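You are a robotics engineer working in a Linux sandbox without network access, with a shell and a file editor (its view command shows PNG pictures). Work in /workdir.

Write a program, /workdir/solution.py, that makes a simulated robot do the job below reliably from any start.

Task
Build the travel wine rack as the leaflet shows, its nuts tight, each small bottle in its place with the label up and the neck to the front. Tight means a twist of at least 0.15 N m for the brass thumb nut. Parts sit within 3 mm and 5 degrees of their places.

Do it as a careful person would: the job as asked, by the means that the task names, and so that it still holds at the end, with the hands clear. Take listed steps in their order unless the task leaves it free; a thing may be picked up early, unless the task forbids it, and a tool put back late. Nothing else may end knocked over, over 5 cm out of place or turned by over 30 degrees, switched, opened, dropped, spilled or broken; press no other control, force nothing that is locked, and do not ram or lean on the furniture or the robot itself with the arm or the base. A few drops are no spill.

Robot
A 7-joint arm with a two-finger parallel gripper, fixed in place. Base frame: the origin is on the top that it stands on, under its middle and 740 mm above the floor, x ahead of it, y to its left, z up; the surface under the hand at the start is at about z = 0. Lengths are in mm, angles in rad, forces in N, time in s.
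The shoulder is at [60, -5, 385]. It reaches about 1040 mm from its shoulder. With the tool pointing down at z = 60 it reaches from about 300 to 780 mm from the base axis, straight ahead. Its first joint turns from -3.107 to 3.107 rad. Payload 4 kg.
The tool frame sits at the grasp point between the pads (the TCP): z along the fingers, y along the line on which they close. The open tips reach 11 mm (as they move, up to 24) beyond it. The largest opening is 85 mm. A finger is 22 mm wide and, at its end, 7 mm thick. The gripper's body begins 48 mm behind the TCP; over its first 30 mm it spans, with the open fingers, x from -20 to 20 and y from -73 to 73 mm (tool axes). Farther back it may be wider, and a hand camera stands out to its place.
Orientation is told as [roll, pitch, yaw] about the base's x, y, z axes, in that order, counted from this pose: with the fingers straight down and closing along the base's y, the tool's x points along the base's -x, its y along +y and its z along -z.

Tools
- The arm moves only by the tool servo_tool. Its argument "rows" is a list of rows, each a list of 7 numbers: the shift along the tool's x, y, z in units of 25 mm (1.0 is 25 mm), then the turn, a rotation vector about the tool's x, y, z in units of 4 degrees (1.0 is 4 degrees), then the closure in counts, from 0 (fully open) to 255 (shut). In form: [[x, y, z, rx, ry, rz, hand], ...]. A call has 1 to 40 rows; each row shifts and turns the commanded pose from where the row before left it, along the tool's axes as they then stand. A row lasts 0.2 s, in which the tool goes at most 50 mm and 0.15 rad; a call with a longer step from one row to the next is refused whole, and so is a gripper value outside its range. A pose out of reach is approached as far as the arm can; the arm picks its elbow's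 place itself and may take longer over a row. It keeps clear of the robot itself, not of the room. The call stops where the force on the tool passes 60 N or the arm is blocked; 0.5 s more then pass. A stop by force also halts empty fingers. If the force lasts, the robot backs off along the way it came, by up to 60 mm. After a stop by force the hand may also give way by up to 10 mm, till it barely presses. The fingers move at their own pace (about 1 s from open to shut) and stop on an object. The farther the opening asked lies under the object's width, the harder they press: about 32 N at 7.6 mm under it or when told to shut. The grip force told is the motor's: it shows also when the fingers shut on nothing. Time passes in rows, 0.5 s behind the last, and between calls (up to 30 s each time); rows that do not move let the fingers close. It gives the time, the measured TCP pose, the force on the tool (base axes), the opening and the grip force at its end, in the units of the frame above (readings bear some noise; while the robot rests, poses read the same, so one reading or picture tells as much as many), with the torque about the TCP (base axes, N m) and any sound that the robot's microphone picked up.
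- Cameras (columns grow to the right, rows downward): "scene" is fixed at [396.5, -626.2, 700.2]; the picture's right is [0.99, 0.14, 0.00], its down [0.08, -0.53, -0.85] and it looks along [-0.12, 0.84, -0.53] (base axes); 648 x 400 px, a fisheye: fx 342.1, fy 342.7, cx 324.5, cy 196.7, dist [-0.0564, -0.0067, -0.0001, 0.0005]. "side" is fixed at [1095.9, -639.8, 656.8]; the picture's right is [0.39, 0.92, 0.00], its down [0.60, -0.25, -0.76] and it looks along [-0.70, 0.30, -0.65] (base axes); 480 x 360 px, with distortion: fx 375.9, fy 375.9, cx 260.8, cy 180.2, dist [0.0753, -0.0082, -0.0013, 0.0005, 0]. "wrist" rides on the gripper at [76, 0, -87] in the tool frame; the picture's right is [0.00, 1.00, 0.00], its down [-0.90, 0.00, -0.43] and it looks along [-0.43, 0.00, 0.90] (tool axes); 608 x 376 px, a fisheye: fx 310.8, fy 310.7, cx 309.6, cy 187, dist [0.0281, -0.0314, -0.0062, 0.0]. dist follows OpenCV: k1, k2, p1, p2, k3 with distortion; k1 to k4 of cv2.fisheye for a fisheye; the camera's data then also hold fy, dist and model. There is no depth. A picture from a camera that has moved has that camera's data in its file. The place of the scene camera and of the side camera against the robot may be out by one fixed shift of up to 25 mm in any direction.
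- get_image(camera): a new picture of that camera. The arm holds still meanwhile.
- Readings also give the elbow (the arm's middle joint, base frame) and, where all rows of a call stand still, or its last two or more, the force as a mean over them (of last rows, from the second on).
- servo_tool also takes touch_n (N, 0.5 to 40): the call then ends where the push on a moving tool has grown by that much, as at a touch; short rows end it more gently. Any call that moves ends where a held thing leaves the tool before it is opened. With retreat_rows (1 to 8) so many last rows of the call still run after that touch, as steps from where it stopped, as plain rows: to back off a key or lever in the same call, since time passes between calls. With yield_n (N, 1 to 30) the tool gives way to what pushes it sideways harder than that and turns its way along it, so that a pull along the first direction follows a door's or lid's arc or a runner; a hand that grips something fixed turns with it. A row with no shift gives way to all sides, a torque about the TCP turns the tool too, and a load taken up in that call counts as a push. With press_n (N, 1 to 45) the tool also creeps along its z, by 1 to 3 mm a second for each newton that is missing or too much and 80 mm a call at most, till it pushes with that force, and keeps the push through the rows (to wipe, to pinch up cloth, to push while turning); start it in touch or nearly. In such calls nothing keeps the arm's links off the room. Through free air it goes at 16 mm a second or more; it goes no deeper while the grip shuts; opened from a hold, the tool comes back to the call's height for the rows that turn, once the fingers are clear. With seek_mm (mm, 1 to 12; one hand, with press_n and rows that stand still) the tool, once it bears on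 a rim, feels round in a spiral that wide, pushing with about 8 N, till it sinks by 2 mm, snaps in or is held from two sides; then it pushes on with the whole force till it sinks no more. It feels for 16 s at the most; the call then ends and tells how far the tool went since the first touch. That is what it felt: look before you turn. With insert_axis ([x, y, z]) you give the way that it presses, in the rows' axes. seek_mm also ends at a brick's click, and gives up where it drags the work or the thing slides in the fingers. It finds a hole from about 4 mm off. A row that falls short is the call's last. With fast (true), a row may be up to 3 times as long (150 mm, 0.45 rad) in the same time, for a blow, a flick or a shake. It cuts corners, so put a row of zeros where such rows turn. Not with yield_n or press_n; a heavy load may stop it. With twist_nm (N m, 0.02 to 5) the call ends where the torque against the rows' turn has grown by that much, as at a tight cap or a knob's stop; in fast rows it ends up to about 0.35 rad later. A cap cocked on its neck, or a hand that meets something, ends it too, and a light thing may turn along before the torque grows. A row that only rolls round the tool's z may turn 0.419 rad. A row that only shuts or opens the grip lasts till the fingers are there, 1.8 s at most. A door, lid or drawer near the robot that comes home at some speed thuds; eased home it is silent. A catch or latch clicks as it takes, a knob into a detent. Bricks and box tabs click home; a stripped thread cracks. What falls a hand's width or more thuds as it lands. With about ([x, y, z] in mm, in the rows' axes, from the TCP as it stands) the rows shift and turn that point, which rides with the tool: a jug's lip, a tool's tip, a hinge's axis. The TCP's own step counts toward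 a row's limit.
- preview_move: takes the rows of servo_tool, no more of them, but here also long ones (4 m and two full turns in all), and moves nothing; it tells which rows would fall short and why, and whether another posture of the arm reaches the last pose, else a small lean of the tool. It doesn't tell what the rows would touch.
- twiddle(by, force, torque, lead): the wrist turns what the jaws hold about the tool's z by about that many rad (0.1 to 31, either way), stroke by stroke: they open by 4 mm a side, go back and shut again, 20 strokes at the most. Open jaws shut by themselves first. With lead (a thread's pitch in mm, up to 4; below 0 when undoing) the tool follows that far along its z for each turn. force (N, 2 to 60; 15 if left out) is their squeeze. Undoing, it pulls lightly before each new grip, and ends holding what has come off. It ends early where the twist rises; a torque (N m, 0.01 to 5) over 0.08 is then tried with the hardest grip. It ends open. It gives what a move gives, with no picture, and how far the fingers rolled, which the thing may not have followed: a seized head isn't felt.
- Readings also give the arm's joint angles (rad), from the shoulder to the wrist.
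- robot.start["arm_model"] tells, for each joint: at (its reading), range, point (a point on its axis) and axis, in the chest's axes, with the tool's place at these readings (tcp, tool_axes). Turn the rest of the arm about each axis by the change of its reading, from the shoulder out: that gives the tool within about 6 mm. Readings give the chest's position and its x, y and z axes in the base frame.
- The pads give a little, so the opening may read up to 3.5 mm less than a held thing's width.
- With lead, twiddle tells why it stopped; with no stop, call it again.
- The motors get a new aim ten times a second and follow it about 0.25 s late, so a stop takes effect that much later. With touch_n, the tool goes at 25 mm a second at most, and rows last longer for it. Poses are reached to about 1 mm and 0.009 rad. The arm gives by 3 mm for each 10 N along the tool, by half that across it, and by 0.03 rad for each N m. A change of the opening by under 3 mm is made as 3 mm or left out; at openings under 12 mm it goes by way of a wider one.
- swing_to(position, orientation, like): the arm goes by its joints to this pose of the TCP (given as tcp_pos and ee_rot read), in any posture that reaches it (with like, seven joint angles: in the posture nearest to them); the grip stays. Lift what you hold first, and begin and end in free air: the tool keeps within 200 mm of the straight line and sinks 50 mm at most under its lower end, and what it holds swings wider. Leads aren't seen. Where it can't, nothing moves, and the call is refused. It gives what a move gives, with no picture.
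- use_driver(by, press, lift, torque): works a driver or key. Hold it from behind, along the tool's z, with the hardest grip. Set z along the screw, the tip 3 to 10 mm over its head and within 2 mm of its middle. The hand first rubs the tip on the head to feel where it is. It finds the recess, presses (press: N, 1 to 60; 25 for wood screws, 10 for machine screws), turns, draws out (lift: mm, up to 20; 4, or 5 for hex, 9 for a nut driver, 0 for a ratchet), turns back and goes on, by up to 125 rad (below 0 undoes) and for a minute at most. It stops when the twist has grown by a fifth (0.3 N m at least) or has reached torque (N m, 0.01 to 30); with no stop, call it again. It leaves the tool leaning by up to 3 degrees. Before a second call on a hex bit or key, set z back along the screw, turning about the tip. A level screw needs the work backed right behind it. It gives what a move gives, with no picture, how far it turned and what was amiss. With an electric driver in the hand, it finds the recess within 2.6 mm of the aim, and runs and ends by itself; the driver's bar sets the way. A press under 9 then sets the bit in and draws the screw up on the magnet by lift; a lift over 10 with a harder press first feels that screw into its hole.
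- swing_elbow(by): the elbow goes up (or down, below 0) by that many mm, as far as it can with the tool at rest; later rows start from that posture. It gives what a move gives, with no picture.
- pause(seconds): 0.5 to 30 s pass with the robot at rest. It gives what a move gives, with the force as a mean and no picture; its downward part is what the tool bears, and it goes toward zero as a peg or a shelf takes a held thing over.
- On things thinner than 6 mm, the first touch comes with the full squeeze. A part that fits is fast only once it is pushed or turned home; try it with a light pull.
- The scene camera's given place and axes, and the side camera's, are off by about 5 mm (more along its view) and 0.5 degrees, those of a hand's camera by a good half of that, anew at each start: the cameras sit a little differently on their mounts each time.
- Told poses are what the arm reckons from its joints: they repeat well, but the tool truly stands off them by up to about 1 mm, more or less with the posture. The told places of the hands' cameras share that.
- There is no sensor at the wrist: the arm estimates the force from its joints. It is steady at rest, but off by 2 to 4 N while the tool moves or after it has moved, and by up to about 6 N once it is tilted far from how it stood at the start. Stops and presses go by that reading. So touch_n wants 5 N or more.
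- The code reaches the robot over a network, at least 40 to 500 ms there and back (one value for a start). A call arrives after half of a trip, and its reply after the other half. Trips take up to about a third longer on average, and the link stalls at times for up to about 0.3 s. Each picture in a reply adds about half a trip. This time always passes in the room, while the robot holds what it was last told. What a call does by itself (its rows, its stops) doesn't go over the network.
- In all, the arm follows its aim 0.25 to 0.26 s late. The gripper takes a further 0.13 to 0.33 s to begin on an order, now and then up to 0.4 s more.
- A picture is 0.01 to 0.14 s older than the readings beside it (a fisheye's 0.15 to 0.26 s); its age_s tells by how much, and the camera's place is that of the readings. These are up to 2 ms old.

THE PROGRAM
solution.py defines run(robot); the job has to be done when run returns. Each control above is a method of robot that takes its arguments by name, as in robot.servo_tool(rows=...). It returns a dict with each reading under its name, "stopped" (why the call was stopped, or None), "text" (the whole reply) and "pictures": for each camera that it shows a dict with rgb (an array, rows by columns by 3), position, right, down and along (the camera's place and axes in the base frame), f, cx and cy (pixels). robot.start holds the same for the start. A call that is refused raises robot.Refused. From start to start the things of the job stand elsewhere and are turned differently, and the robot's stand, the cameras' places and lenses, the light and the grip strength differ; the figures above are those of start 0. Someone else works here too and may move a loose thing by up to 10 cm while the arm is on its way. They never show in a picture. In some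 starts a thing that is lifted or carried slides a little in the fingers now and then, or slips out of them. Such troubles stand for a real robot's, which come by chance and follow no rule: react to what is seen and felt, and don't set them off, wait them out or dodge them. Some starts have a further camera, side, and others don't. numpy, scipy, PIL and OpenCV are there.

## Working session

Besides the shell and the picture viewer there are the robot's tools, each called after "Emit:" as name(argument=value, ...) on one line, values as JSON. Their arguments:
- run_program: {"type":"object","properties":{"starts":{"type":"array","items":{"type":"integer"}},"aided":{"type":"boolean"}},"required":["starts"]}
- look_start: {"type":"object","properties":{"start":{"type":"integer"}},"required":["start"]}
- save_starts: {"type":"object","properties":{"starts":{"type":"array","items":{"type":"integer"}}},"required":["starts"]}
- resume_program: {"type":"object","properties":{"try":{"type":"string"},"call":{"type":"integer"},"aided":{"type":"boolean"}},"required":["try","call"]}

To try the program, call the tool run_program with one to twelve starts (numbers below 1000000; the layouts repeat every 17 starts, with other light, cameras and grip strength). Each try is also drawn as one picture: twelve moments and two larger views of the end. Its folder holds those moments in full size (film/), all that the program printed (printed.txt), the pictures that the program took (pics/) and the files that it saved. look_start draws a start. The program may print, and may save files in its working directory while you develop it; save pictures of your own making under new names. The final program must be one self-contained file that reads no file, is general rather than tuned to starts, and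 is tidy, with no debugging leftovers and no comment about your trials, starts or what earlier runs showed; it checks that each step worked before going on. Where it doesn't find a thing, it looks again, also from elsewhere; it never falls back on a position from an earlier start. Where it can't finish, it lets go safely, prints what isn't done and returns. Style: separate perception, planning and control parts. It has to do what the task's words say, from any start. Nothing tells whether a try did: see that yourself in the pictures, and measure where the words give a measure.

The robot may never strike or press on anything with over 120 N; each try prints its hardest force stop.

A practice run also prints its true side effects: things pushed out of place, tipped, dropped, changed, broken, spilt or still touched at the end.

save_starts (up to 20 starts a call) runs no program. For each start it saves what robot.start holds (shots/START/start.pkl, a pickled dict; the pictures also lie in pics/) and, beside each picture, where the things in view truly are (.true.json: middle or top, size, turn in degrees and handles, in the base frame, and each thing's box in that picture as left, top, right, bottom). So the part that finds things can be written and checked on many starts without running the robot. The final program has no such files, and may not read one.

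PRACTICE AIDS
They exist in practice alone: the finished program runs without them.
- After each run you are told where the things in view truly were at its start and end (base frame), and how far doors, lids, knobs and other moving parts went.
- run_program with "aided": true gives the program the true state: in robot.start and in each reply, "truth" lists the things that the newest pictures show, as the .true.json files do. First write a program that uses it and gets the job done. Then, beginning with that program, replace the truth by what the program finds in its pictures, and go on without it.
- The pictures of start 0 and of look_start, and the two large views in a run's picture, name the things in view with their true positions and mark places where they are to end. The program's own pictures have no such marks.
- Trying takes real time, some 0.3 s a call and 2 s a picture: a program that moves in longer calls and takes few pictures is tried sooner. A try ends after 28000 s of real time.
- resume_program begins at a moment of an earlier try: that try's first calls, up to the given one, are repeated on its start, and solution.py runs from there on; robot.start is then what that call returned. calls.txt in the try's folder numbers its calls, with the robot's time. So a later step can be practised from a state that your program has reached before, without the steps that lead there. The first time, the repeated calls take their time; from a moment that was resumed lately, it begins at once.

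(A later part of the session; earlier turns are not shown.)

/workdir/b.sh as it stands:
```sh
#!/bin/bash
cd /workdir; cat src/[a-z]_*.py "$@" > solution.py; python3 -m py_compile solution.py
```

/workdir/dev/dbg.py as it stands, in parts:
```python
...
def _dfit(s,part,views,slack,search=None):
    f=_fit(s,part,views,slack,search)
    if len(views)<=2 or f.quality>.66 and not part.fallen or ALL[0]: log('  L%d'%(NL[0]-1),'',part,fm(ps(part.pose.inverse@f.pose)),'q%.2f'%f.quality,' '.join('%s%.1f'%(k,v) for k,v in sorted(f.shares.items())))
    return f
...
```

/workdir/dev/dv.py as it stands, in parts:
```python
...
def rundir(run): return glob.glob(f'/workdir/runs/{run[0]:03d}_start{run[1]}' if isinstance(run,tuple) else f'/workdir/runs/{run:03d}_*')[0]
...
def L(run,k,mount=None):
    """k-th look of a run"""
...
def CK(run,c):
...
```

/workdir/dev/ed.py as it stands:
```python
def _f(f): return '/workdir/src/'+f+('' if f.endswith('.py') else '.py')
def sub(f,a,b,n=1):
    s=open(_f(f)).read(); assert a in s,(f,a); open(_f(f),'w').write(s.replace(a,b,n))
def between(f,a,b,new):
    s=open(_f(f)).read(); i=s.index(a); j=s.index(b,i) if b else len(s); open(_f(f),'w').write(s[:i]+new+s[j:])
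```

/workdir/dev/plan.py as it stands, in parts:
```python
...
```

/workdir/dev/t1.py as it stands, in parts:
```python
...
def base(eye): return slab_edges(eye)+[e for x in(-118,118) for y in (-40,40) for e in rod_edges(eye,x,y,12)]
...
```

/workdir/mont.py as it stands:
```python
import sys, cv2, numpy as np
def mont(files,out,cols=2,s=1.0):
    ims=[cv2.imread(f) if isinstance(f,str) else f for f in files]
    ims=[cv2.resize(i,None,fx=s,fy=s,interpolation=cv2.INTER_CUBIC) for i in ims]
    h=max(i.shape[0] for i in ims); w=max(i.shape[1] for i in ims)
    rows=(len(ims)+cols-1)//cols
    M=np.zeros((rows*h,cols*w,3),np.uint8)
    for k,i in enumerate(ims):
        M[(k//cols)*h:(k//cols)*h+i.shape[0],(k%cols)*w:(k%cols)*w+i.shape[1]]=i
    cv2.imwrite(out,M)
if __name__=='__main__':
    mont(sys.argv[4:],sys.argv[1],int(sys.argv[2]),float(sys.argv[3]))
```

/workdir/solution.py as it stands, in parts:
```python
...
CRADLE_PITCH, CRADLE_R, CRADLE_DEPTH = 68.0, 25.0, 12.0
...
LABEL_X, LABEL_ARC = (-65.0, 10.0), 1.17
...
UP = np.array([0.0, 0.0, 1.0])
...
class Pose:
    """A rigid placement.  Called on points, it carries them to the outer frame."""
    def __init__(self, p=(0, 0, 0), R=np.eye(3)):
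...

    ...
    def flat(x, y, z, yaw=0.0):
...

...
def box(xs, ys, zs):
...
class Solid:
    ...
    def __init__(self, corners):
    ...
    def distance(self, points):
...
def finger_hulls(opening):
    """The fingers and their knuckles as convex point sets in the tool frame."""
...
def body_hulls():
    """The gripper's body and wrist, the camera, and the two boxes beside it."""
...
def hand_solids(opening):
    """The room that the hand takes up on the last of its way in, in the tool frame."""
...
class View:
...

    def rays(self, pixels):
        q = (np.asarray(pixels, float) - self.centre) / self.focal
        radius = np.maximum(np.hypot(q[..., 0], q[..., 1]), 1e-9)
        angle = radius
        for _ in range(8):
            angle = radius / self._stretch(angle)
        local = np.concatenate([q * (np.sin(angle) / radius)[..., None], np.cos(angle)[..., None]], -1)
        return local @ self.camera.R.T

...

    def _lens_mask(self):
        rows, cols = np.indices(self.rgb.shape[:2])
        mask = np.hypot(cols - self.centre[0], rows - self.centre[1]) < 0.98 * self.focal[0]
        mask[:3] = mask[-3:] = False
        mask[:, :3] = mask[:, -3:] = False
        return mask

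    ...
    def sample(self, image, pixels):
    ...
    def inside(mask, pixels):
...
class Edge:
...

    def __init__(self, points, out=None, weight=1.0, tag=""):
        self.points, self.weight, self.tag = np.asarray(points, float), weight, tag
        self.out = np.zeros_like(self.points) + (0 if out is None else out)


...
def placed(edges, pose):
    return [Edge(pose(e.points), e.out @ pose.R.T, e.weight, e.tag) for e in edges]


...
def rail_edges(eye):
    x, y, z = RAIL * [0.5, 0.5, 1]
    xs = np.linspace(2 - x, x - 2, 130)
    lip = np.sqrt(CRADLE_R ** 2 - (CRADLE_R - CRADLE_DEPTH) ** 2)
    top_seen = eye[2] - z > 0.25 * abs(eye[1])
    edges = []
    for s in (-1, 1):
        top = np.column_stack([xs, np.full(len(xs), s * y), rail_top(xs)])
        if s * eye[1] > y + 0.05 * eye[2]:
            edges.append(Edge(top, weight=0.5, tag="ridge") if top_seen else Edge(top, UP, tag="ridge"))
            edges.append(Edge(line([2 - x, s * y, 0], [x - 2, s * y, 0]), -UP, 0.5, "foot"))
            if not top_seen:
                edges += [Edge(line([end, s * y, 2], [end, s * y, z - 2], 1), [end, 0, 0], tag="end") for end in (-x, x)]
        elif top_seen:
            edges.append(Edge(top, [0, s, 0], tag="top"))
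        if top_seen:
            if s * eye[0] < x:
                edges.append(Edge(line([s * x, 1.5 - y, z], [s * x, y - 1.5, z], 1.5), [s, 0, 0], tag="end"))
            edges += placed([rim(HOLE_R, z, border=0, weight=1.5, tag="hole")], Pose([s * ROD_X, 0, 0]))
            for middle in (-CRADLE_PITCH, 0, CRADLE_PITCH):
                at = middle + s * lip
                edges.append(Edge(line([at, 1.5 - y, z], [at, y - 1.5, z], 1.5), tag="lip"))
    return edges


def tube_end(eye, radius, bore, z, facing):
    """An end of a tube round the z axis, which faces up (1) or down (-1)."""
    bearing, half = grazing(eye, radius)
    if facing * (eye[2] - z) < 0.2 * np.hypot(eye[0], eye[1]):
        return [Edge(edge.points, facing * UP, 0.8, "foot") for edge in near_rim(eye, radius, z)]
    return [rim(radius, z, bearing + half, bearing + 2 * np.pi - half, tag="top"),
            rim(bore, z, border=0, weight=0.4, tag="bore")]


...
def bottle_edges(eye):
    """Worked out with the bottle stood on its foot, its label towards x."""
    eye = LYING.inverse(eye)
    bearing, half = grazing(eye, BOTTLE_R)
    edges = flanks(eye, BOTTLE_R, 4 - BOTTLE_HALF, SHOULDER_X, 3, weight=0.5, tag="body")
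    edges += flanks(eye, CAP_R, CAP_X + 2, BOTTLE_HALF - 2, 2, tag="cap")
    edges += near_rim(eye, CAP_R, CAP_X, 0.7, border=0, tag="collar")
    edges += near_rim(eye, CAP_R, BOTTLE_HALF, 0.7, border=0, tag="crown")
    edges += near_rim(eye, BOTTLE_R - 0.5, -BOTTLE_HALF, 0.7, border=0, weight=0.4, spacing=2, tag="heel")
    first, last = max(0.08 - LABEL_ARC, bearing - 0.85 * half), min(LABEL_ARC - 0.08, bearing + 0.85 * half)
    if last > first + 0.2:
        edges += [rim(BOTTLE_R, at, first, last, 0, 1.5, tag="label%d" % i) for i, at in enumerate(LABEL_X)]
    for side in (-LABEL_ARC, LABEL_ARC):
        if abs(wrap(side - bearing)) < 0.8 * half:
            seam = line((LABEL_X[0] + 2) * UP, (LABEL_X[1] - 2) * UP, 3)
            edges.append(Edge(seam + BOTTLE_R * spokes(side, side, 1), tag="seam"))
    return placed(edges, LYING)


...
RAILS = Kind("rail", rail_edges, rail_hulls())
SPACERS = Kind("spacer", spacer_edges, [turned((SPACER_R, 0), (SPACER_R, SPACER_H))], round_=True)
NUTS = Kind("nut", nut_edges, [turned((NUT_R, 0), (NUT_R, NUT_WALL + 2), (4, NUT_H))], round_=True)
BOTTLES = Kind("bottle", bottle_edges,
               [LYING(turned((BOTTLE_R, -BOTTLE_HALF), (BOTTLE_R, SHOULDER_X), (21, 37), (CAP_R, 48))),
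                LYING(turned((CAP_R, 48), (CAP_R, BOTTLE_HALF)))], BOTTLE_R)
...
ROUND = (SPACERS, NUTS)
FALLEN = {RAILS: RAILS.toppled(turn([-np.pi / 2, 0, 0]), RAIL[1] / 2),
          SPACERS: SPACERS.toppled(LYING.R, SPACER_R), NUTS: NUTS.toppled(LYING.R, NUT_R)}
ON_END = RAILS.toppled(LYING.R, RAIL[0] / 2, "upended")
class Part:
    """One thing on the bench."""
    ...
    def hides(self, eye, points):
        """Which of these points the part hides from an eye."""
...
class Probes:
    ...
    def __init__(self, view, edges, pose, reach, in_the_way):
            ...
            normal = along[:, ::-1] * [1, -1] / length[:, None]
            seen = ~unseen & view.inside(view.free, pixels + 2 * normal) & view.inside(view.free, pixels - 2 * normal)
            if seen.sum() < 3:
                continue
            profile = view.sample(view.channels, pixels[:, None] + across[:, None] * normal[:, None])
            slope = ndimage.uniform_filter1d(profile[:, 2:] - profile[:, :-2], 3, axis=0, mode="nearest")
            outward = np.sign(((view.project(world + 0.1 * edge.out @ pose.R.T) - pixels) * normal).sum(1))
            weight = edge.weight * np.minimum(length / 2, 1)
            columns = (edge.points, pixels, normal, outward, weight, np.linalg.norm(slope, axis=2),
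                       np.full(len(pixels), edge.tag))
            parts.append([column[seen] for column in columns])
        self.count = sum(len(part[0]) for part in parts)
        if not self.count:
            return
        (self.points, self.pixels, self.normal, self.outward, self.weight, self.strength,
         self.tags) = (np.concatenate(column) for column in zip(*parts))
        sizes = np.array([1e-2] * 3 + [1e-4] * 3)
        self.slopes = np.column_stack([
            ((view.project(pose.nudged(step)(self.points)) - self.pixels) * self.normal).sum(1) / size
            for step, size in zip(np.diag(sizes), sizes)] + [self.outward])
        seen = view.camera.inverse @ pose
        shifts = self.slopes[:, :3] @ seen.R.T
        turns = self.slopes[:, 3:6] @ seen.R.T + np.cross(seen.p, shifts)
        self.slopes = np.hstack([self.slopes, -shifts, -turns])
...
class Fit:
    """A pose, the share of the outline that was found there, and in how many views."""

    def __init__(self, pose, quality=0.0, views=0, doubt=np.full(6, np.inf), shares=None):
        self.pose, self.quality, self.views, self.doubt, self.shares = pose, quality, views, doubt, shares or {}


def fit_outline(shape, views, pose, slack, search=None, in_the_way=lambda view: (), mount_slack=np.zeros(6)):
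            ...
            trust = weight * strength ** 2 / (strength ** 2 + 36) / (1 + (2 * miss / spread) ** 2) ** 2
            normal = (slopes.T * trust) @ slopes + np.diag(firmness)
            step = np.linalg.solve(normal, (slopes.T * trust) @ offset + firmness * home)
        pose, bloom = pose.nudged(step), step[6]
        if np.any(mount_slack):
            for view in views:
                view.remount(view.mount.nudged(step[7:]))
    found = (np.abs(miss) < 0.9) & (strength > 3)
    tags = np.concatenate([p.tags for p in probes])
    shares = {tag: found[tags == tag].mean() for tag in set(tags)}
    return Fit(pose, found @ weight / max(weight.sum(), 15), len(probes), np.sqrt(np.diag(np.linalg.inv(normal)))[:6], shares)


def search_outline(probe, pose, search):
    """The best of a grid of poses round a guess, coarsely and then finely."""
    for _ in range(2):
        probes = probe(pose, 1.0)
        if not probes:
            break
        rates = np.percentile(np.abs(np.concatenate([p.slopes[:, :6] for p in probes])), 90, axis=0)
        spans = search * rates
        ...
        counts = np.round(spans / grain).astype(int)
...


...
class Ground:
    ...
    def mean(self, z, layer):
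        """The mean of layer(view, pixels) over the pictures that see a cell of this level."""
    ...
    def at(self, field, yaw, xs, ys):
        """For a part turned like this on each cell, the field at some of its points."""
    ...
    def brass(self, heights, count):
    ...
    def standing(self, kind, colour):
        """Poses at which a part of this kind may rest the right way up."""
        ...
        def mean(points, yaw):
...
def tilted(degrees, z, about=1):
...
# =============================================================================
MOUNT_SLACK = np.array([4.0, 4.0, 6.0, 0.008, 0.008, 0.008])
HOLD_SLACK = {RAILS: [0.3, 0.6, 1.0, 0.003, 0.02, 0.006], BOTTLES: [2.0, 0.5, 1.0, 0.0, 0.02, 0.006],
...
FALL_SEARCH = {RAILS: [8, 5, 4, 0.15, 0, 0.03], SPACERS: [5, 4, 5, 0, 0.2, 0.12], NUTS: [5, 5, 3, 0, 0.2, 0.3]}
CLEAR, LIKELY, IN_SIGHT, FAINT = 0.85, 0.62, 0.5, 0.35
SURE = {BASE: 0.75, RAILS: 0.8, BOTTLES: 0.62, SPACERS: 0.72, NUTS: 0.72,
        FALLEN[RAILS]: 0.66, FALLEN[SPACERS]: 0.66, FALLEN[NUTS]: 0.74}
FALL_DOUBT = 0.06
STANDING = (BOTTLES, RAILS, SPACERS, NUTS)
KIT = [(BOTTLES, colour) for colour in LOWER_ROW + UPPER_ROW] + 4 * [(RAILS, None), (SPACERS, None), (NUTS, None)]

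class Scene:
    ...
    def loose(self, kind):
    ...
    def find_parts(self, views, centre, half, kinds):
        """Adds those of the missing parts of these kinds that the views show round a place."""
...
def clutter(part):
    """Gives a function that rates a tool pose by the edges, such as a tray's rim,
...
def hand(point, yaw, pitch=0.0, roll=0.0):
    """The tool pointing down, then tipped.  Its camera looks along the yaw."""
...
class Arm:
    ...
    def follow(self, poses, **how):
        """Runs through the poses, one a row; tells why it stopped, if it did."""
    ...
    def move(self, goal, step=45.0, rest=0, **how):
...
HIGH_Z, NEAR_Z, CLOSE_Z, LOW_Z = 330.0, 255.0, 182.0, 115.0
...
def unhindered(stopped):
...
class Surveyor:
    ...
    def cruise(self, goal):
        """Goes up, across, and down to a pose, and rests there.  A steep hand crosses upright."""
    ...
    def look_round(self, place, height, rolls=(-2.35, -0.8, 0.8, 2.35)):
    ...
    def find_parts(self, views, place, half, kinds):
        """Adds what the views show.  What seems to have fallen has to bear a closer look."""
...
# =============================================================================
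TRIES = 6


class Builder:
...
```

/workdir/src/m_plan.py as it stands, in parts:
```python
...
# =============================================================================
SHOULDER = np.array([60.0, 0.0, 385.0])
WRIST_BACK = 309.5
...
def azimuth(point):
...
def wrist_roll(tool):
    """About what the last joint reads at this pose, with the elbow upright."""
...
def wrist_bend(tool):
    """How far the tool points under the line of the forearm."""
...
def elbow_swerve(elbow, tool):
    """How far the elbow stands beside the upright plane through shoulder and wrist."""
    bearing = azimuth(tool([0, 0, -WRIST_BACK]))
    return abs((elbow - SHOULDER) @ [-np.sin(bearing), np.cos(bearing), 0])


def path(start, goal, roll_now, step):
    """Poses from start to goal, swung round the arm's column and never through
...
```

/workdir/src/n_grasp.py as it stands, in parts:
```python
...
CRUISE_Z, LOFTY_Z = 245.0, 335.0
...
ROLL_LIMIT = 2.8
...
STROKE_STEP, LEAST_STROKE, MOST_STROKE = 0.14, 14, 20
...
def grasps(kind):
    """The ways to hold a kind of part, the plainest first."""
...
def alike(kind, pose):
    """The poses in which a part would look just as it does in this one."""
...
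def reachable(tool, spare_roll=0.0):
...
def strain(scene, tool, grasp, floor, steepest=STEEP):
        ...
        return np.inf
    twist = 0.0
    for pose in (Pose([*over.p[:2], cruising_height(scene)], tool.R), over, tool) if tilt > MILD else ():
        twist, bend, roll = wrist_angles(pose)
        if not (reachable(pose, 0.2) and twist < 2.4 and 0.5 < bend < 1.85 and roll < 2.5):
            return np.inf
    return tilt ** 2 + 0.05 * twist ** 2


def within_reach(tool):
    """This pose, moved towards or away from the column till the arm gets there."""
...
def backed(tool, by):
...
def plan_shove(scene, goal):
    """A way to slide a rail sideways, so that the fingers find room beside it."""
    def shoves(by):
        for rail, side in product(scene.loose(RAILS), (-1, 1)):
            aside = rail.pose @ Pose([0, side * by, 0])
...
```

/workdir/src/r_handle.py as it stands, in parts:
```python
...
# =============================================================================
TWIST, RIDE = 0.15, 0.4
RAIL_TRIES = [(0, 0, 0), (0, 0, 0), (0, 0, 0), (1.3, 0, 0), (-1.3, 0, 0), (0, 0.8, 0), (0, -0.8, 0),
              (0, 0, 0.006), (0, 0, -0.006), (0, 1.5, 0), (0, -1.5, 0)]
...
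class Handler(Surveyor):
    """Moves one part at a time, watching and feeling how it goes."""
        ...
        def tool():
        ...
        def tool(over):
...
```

```bash
cd /workdir && cat > /tmp/e.py <<'E'
exec(open('/workdir/dev/ed.py').read())
sub('n_grasp','''    twist = 0.0
    for pose in''','''    twist = roll = 0.0
    for pose in''')
sub('n_grasp','''and roll < 2.5):
            return np.inf
    return tilt ** 2 + 0.05 * twist ** 2''','''and roll < ROLL_LIMIT):
            return np.inf
    return tilt ** 2 + 0.05 * twist ** 2 + max(roll - 2.4, 0)''')
E
python3 /tmp/e.py; (OMP_NUM_THREADS=1 timeout 570 python3 -W ignore dev/plan3.py s 0 1 2 4 5 6 7 8 9 10 11 12 13 14 15 16 > /tmp/p4a.txt 2>&1 &); OMP_NUM_THREADS=1 timeout 560 python3 dev/plan4.py 4 13 0 3 11 12 15 | cut -c1-260;  OMP_NUM_THREADS=1 timeout 400 python3 -W ignore dev/plan3.py s 16 15 14 13 12 11 | cut -c1-200; cat /tmp/p4a.txt | cut -c1-200
```

```text
4 [ 286. -294.   48.] 5s 33/w-89 > [714. 136. 135.] 57/w-67 | 42/w-15 > [735. 157.  20.] 48/w-66 |
4 [ 286. -294.   48.] 12s 3/w-61 > [735. 157.  13.] 3/w-64 | 45/w-66 > [795. 140. 135.] 45/w-31 | 42/w-11 > [735. 157.  20.] 48/w-66 |
13 [ 731. -413.    0.] 13s 15/w1 > [ 107. -371.   13.] 15/w24 | 33/w-75 > [ 641. -359.  135.] 57/w-74 | 42/w-19 > [ 731. -359.   20.] 48/w-72 |
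13 [ 731. -413.    0.] 5s 33/w-19 > [ 641. -359.  135.] 57/w-74 | 42/w-19 > [ 731. -359.   20.] 48/w-72 |
0 [ 681. -463.    0.] 4s 30/w-11 > [ 131. -476.  135.] 60/w-178 | 45/w-79 > [ 681. -409.   20.] 45/w-71 |
0 [ 681. -463.    0.] 5s 33/w-11 > [ 591. -409.  135.] 57/w-73 | 42/w-23 > [ 681. -409.   20.] 48/w-70 |
3 [ 782. -458.    0.] 11s 27/w-5 > [ 783. -404.   13.] 27/w-71 | 48/w-73 > [ 692. -458.  135.] 42/w-63 | 45/w-20 > [ 154. -468.   20.] 45/w-36 |
3 [ 782. -458.    0.] 4s 33/w-17 > [ 693. -404.  135.] 57/w-75 | 42/w-16 > [ 783. -404.   20.] 48/w-73 |
11 [ 631. -463.    0.] 5s 30/w-9 > [  91. -463.  135.] 60/w-178 | 45/w-80 > [ 631. -409.   20.] 45/w-62 |
11 [ 631. -463.    0.] 5s 36/w-10 > [ 541. -409.  135.] 54/w-62 | 42/w-26 > [ 631. -409.   20.] 48/w-62 |
12 [ 731. -463.    0.] 12s 15/w-10 > [ 101. -409.   13.] 15/w-62 | 48/w-62 > [ 641. -409.  135.] 42/w-14 | 54/w-62 > [ 731. -463.   20.] 36/w-8 |
12 [ 731. -463.    0.] 5s 36/w-20 > [ 641. -409.  135.] 54/w-62 | 42/w-20 > [ 731. -409.   20.] 48/w-62 |
15 [ 781. -463.    0.] 12s 27/w-4 > [ 781. -409.   13.] 27/w-64 | 42/w-64 > [ 691. -463.  135.] 48/w-36 | 42/w-10 > [ 781. -409.   20.] 48/w-64 |
15 [ 781. -463.    0.] 5s 33/w-8 > [ 691. -409.  135.] 57/w-65 | 42/w-17 > [ 781. -409.   20.] 48/w-64 |
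16 spacer [ 197. -471.  -90.    0.] 23s 0l/w-35 > [ 197. -471.] 0l/w-15 | 45l/w-23 > [ 197. -471.] 45h/w-23 |
16 spacer [ 197. -471.  -90.    0.] 22s 0l/w-128 > [ 197. -471.] 0l/w-15 | 45l/w-23 > [ 197. -471.] 45h/w-23 |
16 spacer [ 197. -471.  -90.    0.] 41s clear yellow bottle; 0l/w-84 > [ 197. -471.] 0l/w-15 | 45l/w-23 > [ 197. -471.] 45h/w-23 |
15 spacer [ 214. -460.  -90.    0.] 23s 0l/w-88 > [ 214. -460.] 0l/w-15 | 45l/w-23 > [ 214. -460.] 45h/w-23 |
15 spacer [ 214. -460.  -90.    0.] 21s 0l/w-165 > [ 214. -460.] 0l/w-15 | 45l/w-23 > [ 214. -460.] 45h/w-23 |
15 spacer [ 214. -460.  -90.    0.] 20s 5h/w-141 > [ 214. -460.] 5h/w-16 | 45l/w-23 > [ 214. -460.] 45h/w-23 |
14 spacer [ 189. -473.  -90.    0.] 24s 5l/w-134 > [ 197. -419.] 5l/w-61 | 45l/w-22 > [ 189. -473.] 45h/w-42 |
14 spacer [ 189. -473.  -90.    0.] 22s 10l/w-220 > [ 197. -419.] 10l/w-53 | 45l/w-22 > [ 189. -473.] 45h/w-42 |
14 spacer [ 189. -473.  -90.    0.] 22s 5l/w-176 > [ 197. -419.] 5l/w-61 | 45l/w-22 > [ 189. -473.] 45h/w-42 |
13 spacer [ 200. -420.  -90.    0.] 24s 5l/w-57 > [ 200. -420.] 5l/w-17 | 45l/w-24 > [ 200. -420.] 45h/w-24 |
13 spacer [ 200. -420.  -90.    0.] 25s 0l/w-150 > [ 200. -420.] 0l/w-15 | 45l/w-24 > [ 200. -420.] 45h/w-24 |
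13 spacer [ 200. -420.  -90.    0.] 22s 40l/w-52 > [ 200. -420.] 40l/w-23 | 45l/w-24 > [ 200. -420.] 45h/w-24 |
12 spacer [  71. -409.  -90.    0.] 21s 5l/w-51 > [ 191. -463.] 5l/w32 | 40h/w-8 > [  71. -409.] 50l/w-62 |
12 spacer [  71. -409.  -90.    0.] 22s 5l/w-161 > [ 191. -463.] 5l/w-8 | 40h/w-8 > [  71. -409.] 50l/w-62 |
0 spacer [  71. -423.  -90.    0.] 23s 0l/w-107 > [ 131. -476.] 0l/w-8 | 40h/w-7 > [  71. -423.] 50l/w-61 |
0 spacer [  71. -423.  -90.    0.] 23s 0l/w-165 > [ 131. -476.] 0l/w-8 | 40h/w-7 > [  71. -423.] 50l/w-61 |
0 spacer [  71. -423.  -90.    0.] 20s 0l/w-150 > [ 131. -476.] 0l/w-8 | 40h/w-7 > [  71. -423.] 50l/w-61 |
1 spacer [ 166. -471.  -90.    0.] 23s 5l/w-212 > [ 169. -417.] 5l/w-62 | 45l/w-45 > [ 166. -471.] 45h/w-65 |
1 spacer [ 166. -471.  -90.    0.] 23s 5l/w-163 > [ 169. -417.] 5l/w-62 | 45l/w-45 > [ 166. -471.] 45h/w-65 |
1 spacer [ 166. -471.  -90.    0.] 23s 10l/w-106 > [ 169. -417.] 10l/w18 | 45l/w-45 > [ 166. -471.] 45h/w-65 |
2 spacer [ 551. -266.    0.   33.] 48s clear nut; clear yellow bottle; NONE base
2 spacer [ 104. -474.  -90.    0.] 19s 15l/w-77 > [ 104. -474.] 15l/w-4 | 35h/w5 > [ 104. -474.] 55l/w-77 |
2 spacer [ 104. -474.  -90.    0.] 19s 5l/w-175 > [ 104. -474.] 5l/w-8 | 35h/w5 > [ 104. -474.] 55l/w-77 |
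4 spacer [710.  55. -90.   0.] 16s 0l/w-34 > [753.  98.] 0l/w-9 | 40l/w-12 > [710.  55.] 50h/w-39 |
4 spacer [710.  55. -90.   0.] 17s 0l/w-157 > [753.  98.] 0l/w-9 | 40l/w-12 > [710.  55.] 50h/w-39 |
4 spacer [710.  55. -90.   0.] 30s clear purple bottle; 0l/w-61 > [753.  98.] 0l/w-9 | 40l/w-12 > [710.  55.] 50h/w-39 |
5 spacer [ 217. -477.  -90.    0.] 21s 5h/w-37 > [ 217. -423.] 5h/w-62 | 45l/w-57 > [ 217. -477.] 45h/w-76 |
5 spacer [ 217. -477.  -90.    0.] 23s 0l/w-133 > [ 217. -423.] 0l/w-62 | 45l/w-57 > [ 217. -477.] 45h/w-76 |
5 spacer [ 217. -477.  -90.    0.] 23s 15h/w-132 > [ 217. -423.] 15h/w-186 | 45l/w-57 > [ 217. -477.] 45h/w-76 |
6 spacer [ 148. -476.  -90.    0.] 23s 10l/w-59 > [ 155. -423.] 10l/w-53 | 45l/w-24 > [ 148. -476.] 45h/w-46 |
6 spacer [ 148. -476.  -90.    0.] 23s 5l/w-166 > [ 155. -423.] 5l/w-61 | 45l/w-24 > [ 148. -476.] 45h/w-46 |
6 spacer [ 148. -476.  -90.    0.] 24s 5h/w-19 > [ 155. -423.] 5h/w-59 | 45l/w-24 > [ 148. -476.] 45h/w-46 |
7 spacer [ 121. -420.  -90.    0.] 21s 0l/w-129 > [ 242. -471.] 0l/w-9 | 40h/w-77 > [ 121. -420.] 50l/w-63 |
7 spacer [ 121. -420.  -90.    0.] 21s 5l/w-114 > [ 242. -471.] 5l/w-24 | 40h/w-77 > [ 121. -420.] 50l/w-63 |
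7 spacer [ 242. -471.  -90.    0.] 41s clear purple bottle; 10l/w-190 > [ 121. -420.] 10l/w-63 | 45l/w-63 > [ 242. -471.] 45h/w-82 |
```

```bash
cd /workdir && pkill -f plan3.py; cp -r src /tmp/src_034 && cat > /tmp/e.py <<'E'
exec(open('/workdir/dev/ed.py').read())
import re
s=open(_f('c_shapes')).read()
s=re.sub(r', tag="[a-z]+"','',s)
open(_f('c_shapes'),'w').write(s)
sub('c_shapes','''    def __init__(self, points, out=None, weight=1.0, tag=""):
        self.points, self.weight, self.tag = np.asarray(points, float), weight, tag''','''    def __init__(self, points, out=None, weight=1.0):
        self.points, self.weight = np.asarray(points, float), weight''')
sub('c_shapes','e.weight, e.tag)','e.weight)')
sub('c_shapes',', -UP, 0.5, "foot")',', -UP, 0.5)')
sub('c_shapes',', 0.8, "foot")',', 0.8)')
sub('c_shapes','''0, 1.5, tag="label%d" % i) for i, at in enumerate(LABEL_X)]''','''0, 1.5) for at in LABEL_X]''')
sub('d_fit','''np.linalg.norm(slope, axis=2),
                       np.full(len(pixels), edge.tag))''','''np.linalg.norm(slope, axis=2))''')
sub('d_fit','''        (self.points, self.pixels, self.normal, self.outward, self.weight, self.strength,
         self.tags) = (np.concatenate(column) for column in zip(*parts))''','''        self.points, self.pixels, self.normal, self.outward, self.weight, self.strength = (
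            np.concatenate(column) for column in zip(*parts))''')
sub('d_fit','''views=0, doubt=np.full(6, np.inf), shares=None):
        self.pose, self.quality, self.views, self.doubt, self.shares = pose, quality, views, doubt, shares or {}''','''views=0):
        self.pose, self.quality, self.views = pose, quality, views''')
between('d_fit','    tags = np.concatenate','\n\ndef search_outline','''    return Fit(pose, found @ weight / max(weight.sum(), 15), len(probes))
''')
between('b_cam','    def rays(','    def _lens_mask','')
E
python3 /tmp/e.py; sed -i "s/,' '.join('%s%.1f'%(k,v) for k,v in sorted(f.shares.items())))/)/" dev/dbg.py; ./b.sh; grep -n 'tag\b\|shares\|doubt' solution.py; python3 -m pyflakes solution.py 2>&1 | head; awk 'length>120{print FILENAME": "FNR": "length}' src/*.py; python3 - <<'E'
import ast,re
s=open('/workdir/solution.py').read(); t=ast.parse(s)
names=set()
for n in ast.walk(t):
    if isinstance(n,(ast.FunctionDef,ast.ClassDef)): names.add(n.name)
    elif isinstance(n,ast.Name) and isinstance(n.ctx,ast.Store): names.add(n.id)
    elif isinstance(n,ast.Attribute) and isinstance(n.ctx,ast.Store): names.add(n.attr)
    elif isinstance(n,ast.arg): names.add(n.arg)
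    elif isinstance(n,ast.alias): names.add(n.asname or n.name)
print([n for n in names if len(re.findall(r'\b%s\b'%n,s))<2])
print(len(s.splitlines()))
E
```

```text
python3.13: No module named pyflakes
src/f_find.py: 76: 125
src/f_find.py: 141: 127
src/f_find.py: 168: 124
src/g_scene.py: 129: 122
src/g_scene.py: 167: 122
src/m_plan.py: 54: 130
src/n_grasp.py: 206: 124
src/n_grasp.py: 229: 123
src/n_grasp.py: 252: 122
src/n_grasp.py: 303: 121
src/n_grasp.py: 411: 122
src/p_arm.py: 83: 129
src/p_arm.py: 93: 125
src/q_survey.py: 127: 122
src/q_survey.py: 134: 121
src/r_handle.py: 33: 125
src/r_handle.py: 291: 122
src/r_handle.py: 320: 122
src/s_job.py: 49: 125
src/s_job.py: 71: 126
src/s_job.py: 97: 126
['__str__', '__matmul__', '__call__']
2254
```

```bash
cd /workdir && awk 'length>120{print FILENAME":"FNR":"; print prev; print} {prev=$0}' src/*.py; cat b.sh
```

```text
src/f_find.py:76:
        cells = sorted(map(tuple, cells), key=lambda cell: -top[cell])[:count]
        return [(top[cell], Pose.flat(*self.xy[self.rim + cell[0], self.rim + cell[1]], 0, turn_at[cell])) for cell in cells]
src/f_find.py:141:
        if kind is NUTS:
            return [pose @ Pose.flat(0, 0, 0, yaw) @ tilted(degrees, 17) for score, pose in self.brass((11,), 6) if score > 0.6
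src/f_find.py:168:
                   [tilted(0, 10), tilted(15, 17), tilted(35, 26), tilted(60, 34)]),
         RAILS: ("walnut", np.vstack([box((-120, -102, -34, 34, 102, 120), (-9, 9), (6,)), box((-68, 0, 68), (-9,), (6,))]),
src/g_scene.py:129:
        for kind, colour in dict.fromkeys(self.missing()):
            guesses = [Part(kind, pose, colour, views) for pose in ground.standing(kind, colour)] if kind in kinds else []
src/g_scene.py:167:
            pixels = view.project(points)
            values.extend(view.sample(slope, pixels)[view.inside(view.free, pixels) & ~part.hides(view.camera.p, points)])
src/m_plan.py:54:
    axes = in_forearm(tool)
    return np.abs([np.arctan2(axes[1, 2], axes[0, 2]), np.arccos(np.clip(axes[2, 2], -1, 1)), np.arctan2(axes[2, 1], axes[2, 0])])
src/n_grasp.py:206:
        gaps = np.full(self.count, 10.0)
        np.minimum.at(gaps, self.owners[close], np.min([solid.distance(local[close]) for solid in hand_solids(opening)], 0))
src/n_grasp.py:229:
    for grasp in grasps(NUTS):
        groups = groupby(np.arange(4 * np.pi, 0, -STROKE_STEP), lambda yaw: reachable(Pose.flat(*point, yaw) @ grasp.tool))
src/n_grasp.py:252:
class Move:
    """A part, the way round that it is to be thought of, a grasp, a goal, and the place on the rack, if it goes there."""
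src/n_grasp.py:303:
            aside = rail.pose @ Pose([0, side * by, 0])
            if has_room(scene, rail, aside, 3) and plan_between(scene, rail, [aside], alike(RAILS, goal), grasps(RAILS)):
src/n_grasp.py:411:
                    (here, needs_here), (there, needs_there) = ways(slot), ways(to)
                    total = cost + 1 + costs[here & there & ((needs_here | needs_there) & taken == 0)].min(initial=np.inf)
src/p_arm.py:83:
        if abs(wrap(self.joints[6] - wrist_roll(tool))) > 2.2 and tool.p[2] > CRUISE_Z - 5 and wrist_bend(tool) > 0:
            like = [azimuth(tool([0, 0, -WRIST_BACK])), self.joints[1], 0, self.joints[3], 0, wrist_bend(tool), wrist_roll(tool)]
src/p_arm.py:93:
        self.straighten()
        poses = [pose for start, goal in zip((self.aim,) + goals, goals) for pose in path(start, goal, self.joints[6], 45.0)]
src/q_survey.py:127:
            if len(scene.missing()) > self.given_up:
                self.find_parts(self.look_round(place, HIGH_Z - 30, (-2.7, -1.6, -0.5, 0.5, 1.6, 2.7)), place, 320, kinds)
src/q_survey.py:134:
        scene.find_parts(views, place, half, kinds)
        for part in [part for part in scene.parts if part.fallen and part.views is views and part.kind.upright in ROUND]:
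src/r_handle.py:33:
        swing = part.kind.swing
        fit = self.scene.fit(part, [view], [4, 4, 0.7, 1e-4, 1e-4, 4 * swing], [within, within, 0, 0, 0, within * swing / 2])
src/r_handle.py:291:
        for end in range(2, len(yaws), 2):
            unhindered(arm.follow([Pose.flat(*nut.pose.p[:2], heights[i], yaws[i]) @ grasp.tool for i in (end - 1, end)]))
src/r_handle.py:320:
        arm.set_opening(grasp.opening)
        self.cruise(within_reach(backed(Pose.flat(*nut.pose.p, yaws[-1] if upright else np.mean(yaws)) @ grasp.tool, 85)))
src/s_job.py:49:
        points = self.scene.base.pose([place.p for place in places.values()])
        return [part for part in self.scene.parts if part.fitted and np.linalg.norm(points - part.pose.p, axis=1).min() < 15]
src/s_job.py:71:
        scene = self.scene
        shove = kind is RAILS and not scene.loose(ON_END) and plan_shove(scene, scene.base.pose @ next(iter(places.values())))
src/s_job.py:97:
        self.hands.take(move)
        fit = {RAILS: Handler.thread_rail, BOTTLES: Handler.cradle, SPACERS: Handler.thread_spacer, NUTS: Handler.perch}[kind]
#!/bin/bash
cd /workdir; cat src/[a-z]_*.py "$@" > solution.py; python3 -m py_compile solution.py
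```

```bash
cd /workdir && cat > /tmp/e.py <<'E'
exec(open('/workdir/dev/ed.py').read())
sub('f_find','''        return [(top[cell], Pose.flat(*self.xy[self.rim + cell[0], self.rim + cell[1]], 0, turn_at[cell])) for cell in cells]''',
'''        xy = self.xy[self.rim:, self.rim:]
        return [(top[cell], Pose.flat(*xy[cell], 0, turn_at[cell])) for cell in cells]''')
sub('f_find','''            return [pose @ Pose.flat(0, 0, 0, yaw) @ tilted(degrees, 17) for score, pose in self.brass((11,), 6) if score > 0.6
''','''            return [pose @ Pose.flat(0, 0, 0, yaw) @ tilted(degrees, 17)
                    for score, pose in self.brass((11,), 6) if score > 0.6
''')
sub('f_find','''(-9, 9), (6,)), box((-68, 0, 68), (-9,), (6,))]),''','''(-9, 9), (6,)),
                                      box((-68, 0, 68), (-9,), (6,))]),''')
sub('g_scene','''            guesses = [Part(kind, pose, colour, views) for pose in ground.standing(kind, colour)] if kind in kinds else []
''','''            guesses = []
            if kind in kinds:
                guesses += [Part(kind, pose, colour, views) for pose in ground.standing(kind, colour)]
''')
sub('g_scene','''            values.extend(view.sample(slope, pixels)[view.inside(view.free, pixels) & ~part.hides(view.camera.p, points)])''',
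'''            seen = view.inside(view.free, pixels) & ~part.hides(view.camera.p, points)
            values.extend(view.sample(slope, pixels)[seen])''')
sub('m_plan','''    return np.abs([np.arctan2(axes[1, 2], axes[0, 2]), np.arccos(np.clip(axes[2, 2], -1, 1)), np.arctan2(axes[2, 1], axes[2, 0])])''',
'''    twist, roll = np.arctan2(axes[1, 2], axes[0, 2]), np.arctan2(axes[2, 1], axes[2, 0])
    return abs(twist), np.arccos(np.clip(axes[2, 2], -1, 1)), abs(roll)''')
sub('n_grasp','''        np.minimum.at(gaps, self.owners[close], np.min([solid.distance(local[close]) for solid in hand_solids(opening)], 0))''',
'''        distances = np.min([solid.distance(local[close]) for solid in hand_solids(opening)], 0)
        np.minimum.at(gaps, self.owners[close], distances)''')
sub('n_grasp','''    for grasp in grasps(NUTS):
        groups = groupby(np.arange(4 * np.pi, 0, -STROKE_STEP), lambda yaw: reachable(Pose.flat(*point, yaw) @ grasp.tool))''',
'''    two_turns = np.arange(4 * np.pi, 0, -STROKE_STEP)
    for grasp in grasps(NUTS):
        groups = groupby(two_turns, lambda yaw: reachable(Pose.flat(*point, yaw) @ grasp.tool))''')
sub('n_grasp','''    """A part, the way round that it is to be thought of, a grasp, a goal, and the place on the rack, if it goes there."""''',
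'''    """A part, the way round that it is to be thought of, a grasp, a goal,
    and the place on the rack, if it goes there."""''')
sub('n_grasp','''    def shoves(by):
''','''    goals = alike(RAILS, goal)

    def shoves(by):
''')
sub('n_grasp','''[aside], alike(RAILS, goal), grasps(RAILS))''','''[aside], goals, grasps(RAILS))''')
sub('n_grasp','''                    total = cost + 1 + costs[here & there & ((needs_here | needs_there) & taken == 0)].min(initial=np.inf)''',
'''                    usable = here & there & ((needs_here | needs_there) & taken == 0)
                    total = cost + 1 + costs[usable].min(initial=np.inf)''')
sub('p_arm','''            like = [azimuth(tool([0, 0, -WRIST_BACK])), self.joints[1], 0, self.joints[3], 0, wrist_bend(tool), wrist_roll(tool)]''',
'''            bearing = azimuth(tool([0, 0, -WRIST_BACK]))
            like = [bearing, self.joints[1], 0, self.joints[3], 0, wrist_bend(tool), wrist_roll(tool)]''')
sub('p_arm','''        poses = [pose for start, goal in zip((self.aim,) + goals, goals) for pose in path(start, goal, self.joints[6], 45.0)]''',
'''        poses = [pose for start, goal in zip((self.aim,) + goals, goals)
                 for pose in path(start, goal, self.joints[6], 45.0)]''')
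sub('q_survey','''                self.find_parts(self.look_round(place, HIGH_Z - 30, (-2.7, -1.6, -0.5, 0.5, 1.6, 2.7)), place, 320, kinds)''',
'''                views = self.look_round(place, HIGH_Z - 30, (-2.7, -1.6, -0.5, 0.5, 1.6, 2.7))
                self.find_parts(views, place, 320, kinds)''')
sub('q_survey','''        for part in [part for part in scene.parts if part.fallen and part.views is views and part.kind.upright in ROUND]:''',
'''        doubtful = [part for part in scene.parts if part.fallen and part.views is views and part.kind.upright in ROUND]
        for part in doubtful:''')
sub('r_handle','''        fit = self.scene.fit(part, [view], [4, 4, 0.7, 1e-4, 1e-4, 4 * swing], [within, within, 0, 0, 0, within * swing / 2])''',
'''        slack, search = [4, 4, 0.7, 1e-4, 1e-4, 4 * swing], [within, within, 0, 0, 0, within * swing / 2]
        fit = self.scene.fit(part, [view], slack, search)''')
sub('r_handle','''            unhindered(arm.follow([Pose.flat(*nut.pose.p[:2], heights[i], yaws[i]) @ grasp.tool for i in (end - 1, end)]))''',
'''            poses = [Pose.flat(*nut.pose.p[:2], heights[i], yaws[i]) @ grasp.tool for i in (end - 1, end)]
            unhindered(arm.follow(poses))''')
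sub('r_handle','''        self.cruise(within_reach(backed(Pose.flat(*nut.pose.p, yaws[-1] if upright else np.mean(yaws)) @ grasp.tool, 85)))''',
'''        entry = Pose.flat(*nut.pose.p, yaws[-1] if upright else np.mean(yaws)) @ grasp.tool
        self.cruise(within_reach(backed(entry, 85)))''')
sub('s_job','''        return [part for part in self.scene.parts if part.fitted and np.linalg.norm(points - part.pose.p, axis=1).min() < 15]''',
'''        return [part for part in self.scene.parts
                if part.fitted and np.linalg.norm(points - part.pose.p, axis=1).min() < 15]''')
sub('s_job','''        scene = self.scene
        shove = kind is RAILS and not scene.loose(ON_END) and plan_shove(scene, scene.base.pose @ next(iter(places.values())))''',
'''        scene, place = self.scene, next(iter(places.values()))
        shove = kind is RAILS and not scene.loose(ON_END) and plan_shove(scene, scene.base.pose @ place)''')
sub('s_job','''        fit = {RAILS: Handler.thread_rail, BOTTLES: Handler.cradle, SPACERS: Handler.thread_spacer, NUTS: Handler.perch}[kind]
        fit(self.hands, move.place)''','''        FITTING[kind](self.hands, move.place)''')
sub('s_job','''TRIES = 6
''','''TRIES = 6
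FITTING = {RAILS: Handler.thread_rail, BOTTLES: Handler.cradle, SPACERS: Handler.thread_spacer, NUTS: Handler.perch}
''')
# comments on the constants
sub('g_scene','''MOUNT_SLACK = ''','''# How far the camera's mount, a held part and a fallen one may be off along and about their axes.
MOUNT_SLACK = ''')
sub('g_scene','''CLEAR, LIKELY, IN_SIGHT''','''
# The shares of an outline that a fit has to find.
CLEAR, LIKELY, IN_SIGHT''')
sub('g_scene','''FALL_DOUBT = 0.06
''','''FALL_DOUBT = 0.06

''')
sub('r_handle','''TWIST, RIDE = 0.15, 0.4
''','''# The twist of a tight nut in N m, and how far the corners of one that stands fast force the jaws apart.
TWIST, RIDE = 0.15, 0.4

# The shifts and the turn by which each try at the rods is aimed off.
''')
sub('m_plan','''SHOULDER = np.array''','''# The wrist is the centre of the last joints, behind the TCP; the arm's length runs from the shoulder to it.
SHOULDER = np.array''')
E
python3 /tmp/e.py; ./b.sh; awk 'length>120{print FILENAME":"FNR":"length}' src/*.py; python3 - <<'E'
import re
s=open('/workdir/solution.py').read()
print([s[m.start()-60:m.end()+30] for m in re.finditer(r'\n\n\n\n+',s)])
E
sed -n 1,22p src/n_grasp.py; tail -5 src/m_plan.py | cat -A | tail -5; head -5 src/r_handle.py | cat -A
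```

```text
['([0, 0, yaw0 + share * spin]) @ TOOL_DOWN))\n    return poses\n\n\n\n# ============================']


# =============================================================================
# Planning: grasps and places
# =============================================================================
CRUISE_Z, LOFTY_Z = 245.0, 335.0
TIP_GAP = 2.5
ROLL_LIMIT = 2.8
LEAST_CLEARANCE, NEIGHBOURLY = 1.5, 40.0
MILD, STEEP = 0.47, 1.07
END_GAP, END_HOLD = 11.0, 9.0
TEETH, MOST_STANDS = (-CRADLE_PITCH / 2, CRADLE_PITCH / 2), 40
HAND_CORNERS = np.vstack(body_hulls() + finger_hulls(40)[1::2])
STROKE_STEP, LEAST_STROKE, MOST_STROKE = 0.14, 14, 20


class Grasp:
    """A pose of the tool in a part's frame, the part's width there, and the
    opening to come and go with."""

    def __init__(self, tool, width, spare, cost=0.0):
        self.tool, self.width, self.opening, self.cost = tool, width, round(width + spare), abs(cost)
            bearing = azimuth(start.p) + share * sweep$
            point[:2] = SHOULDER[:2] + np.interp(share, (0, 1), radii) * np.array([np.cos(bearing), np.sin(bearing)])$
        poses.append(Pose(point, turn(lean0 + share * (lean1 - lean0)) @ turn([0, 0, yaw0 + share * spin]) @ TOOL_DOWN))$
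    return poses$
$
$
$
# =============================================================================$
# Control: taking, threading, laying down and screwing$
# =============================================================================$
```

```bash
cd /workdir && cat > /tmp/e.py <<'E'
exec(open('/workdir/dev/ed.py').read())
s=open(_f('m_plan')).read().rstrip('\n')+'\n'; open(_f('m_plan'),'w').write(s)
sub('n_grasp','''CRUISE_Z, LOFTY_Z = 245.0, 335.0
TIP_GAP = 2.5
ROLL_LIMIT = 2.8
LEAST_CLEARANCE, NEIGHBOURLY = 1.5, 40.0
MILD, STEEP = 0.47, 1.07
END_GAP, END_HOLD = 11.0, 9.0
TEETH, MOST_STANDS = (-CRADLE_PITCH / 2, CRADLE_PITCH / 2), 40
HAND_CORNERS = np.vstack(body_hulls() + finger_hulls(40)[1::2])
STROKE_STEP, LEAST_STROKE, MOST_STROKE = 0.14, 14, 20
''','''CRUISE_Z, LOFTY_Z = 245.0, 335.0
TIP_GAP = 2.5                                         # between the fingertips and a tray
ROLL_LIMIT = 2.8                                      # of the last joint
LEAST_CLEARANCE, NEIGHBOURLY = 1.5, 40.0              # round the hand, and round a part that needs room
MILD, STEEP = 0.47, 1.07                              # slants of the hand
END_GAP, END_HOLD = 11.0, 9.0                         # how far the fingers are beyond a rail's end, and on it
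TEETH = (-CRADLE_PITCH / 2, CRADLE_PITCH / 2)         # where a rail has its full height
MOST_STANDS = 40
STROKE_STEP, LEAST_STROKE, MOST_STROKE = 0.14, 14, 20  # a step of turning a nut, and the steps in one stroke
HAND_CORNERS = np.vstack(body_hulls() + finger_hulls(40)[1::2])
''')
s=open(_f('n_grasp')).read().split('\n')
for i,l in enumerate(s[:16]):
    if '  # ' in l: a,b=l.split('  # ',1); s[i]=a.rstrip().ljust(55)+'# '+b
open(_f('n_grasp'),'w').write('\n'.join(s))
E
python3 /tmp/e.py; ./b.sh; sed -n 1,16p src/n_grasp.py; python3 - <<'E'
import re
s=open('/workdir/solution.py').read()
print([s[m.start()-40:m.end()+10] for m in re.finditer(r'[^\n]\n{1,2}# ====+\n#|\n\n\n\n',s) if '====' not in s[m.start()-3:m.start()+1]])
E
grep -h 'stroke c' runs/031_start23[0-2]/log.txt | grep True | head -24; grep -h twiddle runs/031_start230/log.txt | cut -c1-250 | head -5
```

```text
# =============================================================================
# Planning: grasps and places
# =============================================================================
CRUISE_Z, LOFTY_Z = 245.0, 335.0
TIP_GAP = 2.5                                          # between the fingertips and a tray
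ROLL_LIMIT = 2.8                                       # of the last joint
LEAST_CLEARANCE, NEIGHBOURLY = 1.5, 40.0               # round the hand, and round a part that needs room
MILD, STEEP = 0.47, 1.07                               # slants of the hand
END_GAP, END_HOLD = 11.0, 9.0                          # how far the fingers are beyond a rail's end, and on it
TEETH = (-CRADLE_PITCH / 2, CRADLE_PITCH / 2)          # where a rail has its full height
MOST_STANDS = 40
STROKE_STEP, LEAST_STROKE, MOST_STROKE = 0.14, 14, 20  # a step of turning a nut, and the steps in one stroke
HAND_CORNERS = np.vstack(body_hulls() + finger_hulls(40)[1::2])

['m scipy.spatial.transform import Rotation\n\n# =============================================================================\n# Knowledge', "wledge: the kit, the leaflet and the hand\n# =============================================================================\n# The rack'", ' in finger_hulls(opening) + body_hulls()]\n\n# =============================================================================\n# Perceptio', 'lf.kind.solids], 0)\n        return hidden\n\n# =============================================================================\n# Perceptio', "=============\n# Perception: finding parts\n# =============================================================================\n# A colour'", '=============\n# Perception: what is where\n# =============================================================================\n# How far t', ' levels / levels.min() - 1, period=np.pi)\n\n# =============================================================================\n# Planning:', 'nning: poses of the hand, reach and paths\n# =============================================================================\n# The wrist', 'points = points[~near]\n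    return middles\n\n# =============================================================================\n# Control: ', 'king, threading, laying down and screwing\n# =============================================================================\n# The twist']
   stroke c530 t1094 z128.0 True 22.0/-0.04 21.6/-0.11 20.8/0.16 22.0/0.19
   stroke c541 t1108 z128.0 True 21.6/-0.27 21.6/-0.02 20.8/0.17 22.0/0.07
   stroke c592 t1362 z128.0 True 21.2/-0.01 22.0/0.13
   stroke c600 t1371 z128.0 True 21.2/-0.02 22.0/0.15
   stroke c661 t1646 z128.3 True 20.8/-0.18 21.6/0.19
   stroke c669 t1656 z128.3 True 20.8/-0.02 21.6/0.21
   stroke c721 t1915 z128.0 True 21.2/0.25 21.6/0.21
   stroke c729 t1924 z128.0 True 20.8/-0.09 21.6/0.17
   stroke c802 t1354 z128.1 True 21.6/-0.08 21.6/-0.11 20.7/-0.01 20.7/0.11 20.7/-0.04 20.7/0.15 22.1/0.07
   stroke c815 t1372 z128.0 True 21.6/0.01 21.6/-0.16 20.7/0.11 21.6/0.15
   stroke c1142 t1845 z128.2 True 20.7/-0.11 21.6/0.08
   stroke c1151 t1857 z128.2 True 20.7/-0.26 21.6/-0.12
   stroke c1210 t2127 z128.0 True 21.6/-0.19 20.7/0.03 21.6/-0.04
   stroke c1223 t2147 z128.0 True 22.1/-0.36 20.7/-0.12 21.6/0.05
   stroke c1281 t2415 z128.0 True 22.1/-0.02 21.6/-0.17 20.7/0.13 22.1/0.08
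   stroke c1291 t2428 z128.0 True 21.6/0.01 21.6/-0.02 20.7/0.13 22.1/-0.01
   stroke c770 t1520 z128.1 True 21.6/0.06 21.6/0.01 20.7/0.07 20.4/0.49 21.3/0.60
   stroke c780 t1537 z128.1 True 21.6/-0.07 20.7/0.63 21.9/0.21
   stroke c841 t1832 z128.2 True 21.9/-0.17 20.4/0.11 21.3/0.33
   stroke c851 t1848 z128.1 True 21.9/0.08 21.3/0.12 21.3/0.57 21.9/0.46
   stroke c918 t2158 z128.1 True 21.3/-0.06 20.4/0.28 20.7/0.53 21.9/0.53
   stroke c928 t2174 z128.1 True 21.9/-0.15 21.3/0.14 20.7/0.56 21.9/0.39
   stroke c993 t2481 z128.1 True 21.6/0.23 21.3/0.21 21.9/0.37
   stroke c1004 t2499 z128.1 True 21.6/0.29 20.7/0.58 21.6/0.32
    twiddle 14.835 c513 t950 [369.5 -379.3 158.8] e [0.0 0.0 0.0 0.0 0.0 0.0] F [1.5 -1.9 -0.4] T [0.13 0.22 -0.04] w 32.0 g0 el178 J [1.00 -2.81] 2.72 
    twiddle 15.708 c517 t1027 [369.1 -379.1 156.0] e [0.0 0.0 0.0 0.0 0.0 0.0] F [-1.9 1.2 -2.0] T [-0.28 -0.30 0.05] w 32.0 g0 el185 J [1.03 -2.79] 2.72 
    twiddle 7.208 c519 t1080 [369.6 -379.6 154.6] e [0.0 0.0 0.0 0.0 0.0 0.0] F [-0.8 -1.7 -3.3] T [0.06 -0.16 -0.02] w 32.0 g0 el45 J [0.29 -0.26] -0.51 the twist at the wrist rose to the torque asked for
    twiddle 15.01 c579 t1225 [297.1 -343.3 158.9] e [0.0 0.0 0.0 0.0 0.0 0.0] F [-0.1 -1.9 -1.2] T [0.13 -0.05 -0.04] w 32.8 g0 el202 J [1.11 -2.87] 2.49 
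    twiddle 15.708 c581 t1298 [297.1 -343.3 156.6] e [0.0 0.0 0.0 0.0 0.0 0.0] F [1.2 -3.1 -3.7] T [0.28 0.07 0.03] w 32.0 g0 el208 J [1.13 -2.85] 2.49 
```

```bash
cd /workdir && python3 - <<'E'
import glob
for i,f in enumerate(sorted(glob.glob('src/[a-z]_*.py'))):
    s=open(f).read().strip('\n')+'\n'
    if i==0: s=s.replace('import Rotation\n\n# ==','import Rotation\n\n\n# ==')
    open(f,'w').write(('\n\n' if i else '')+s)
E
./b.sh; grep -c '' solution.py; grep -n -B3 '^# ====' solution.py | grep -v '^--' | head -0; cat dev/resume; ./b.sh dev/dbg.py; (OMP_NUM_THREADS=1 timeout 300 python3 dev/plan.py 0 4 13 &  OMP_NUM_THREADS=1 timeout 300 python3 - <<'E'
exec(open('/workdir/dev/dv.py').read())
R=(31,230); vs=[L(R,i) for i in range(4,8)]
sc=CK(R,int(sorted(glob.glob(rundir(R)+'/ck*.pkl'))[0][-8:-4])); n=len(sc.parts); sc.parts=[]
t=time.time(); sc.find_parts(vs,sc.base.pose.p,540,(BOTTLES,RAILS)); print(n,[str(p) for p in sc.parts],time.time()-t)
sc.find_parts(vs,sc.base.pose.p,240,(*STANDING,*FALLEN.values())); print([str(p) for p in sc.parts],time.time()-t)
print(clutter([p for p in sc.parts if p.kind is NUTS][0])(hand([0,0,0],1.)) if sc.loose(NUTS) else '')
E
wait)
```

```text
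2288
0 | 0 0 | r6 b12 w11 | 0 0 0 4 | 6 12 | 0 0 0 0 | g0 p0 y0 wx -0 14s
18 ['red bottle', 'blue bottle', 'yellow bottle', 'green bottle', 'purple bottle', 'rail', 'rail', 'rail', 'rail'] 4.517564058303833
['red bottle', 'blue bottle', 'yellow bottle', 'green bottle', 'purple bottle', 'rail', 'rail', 'rail', 'rail', 'spacer', 'spacer', 'spacer', 'spacer', 'nut', 'nut', 'nut', 'nut'] 18.50738501548767
0.4061249399442174
4 | 0 3 | r7 b16 w3 | 4 12 8 16 | 0 0 | 4*4 12*16 0 0 | g0 p0 y0 wx -15 14s
13 | 0 0 | r6 p6p w19 b8p b6 | 0 0 0 8 | 9 15 | 0 0 0 0 | y0 p12 g6 wx 1 15s
```

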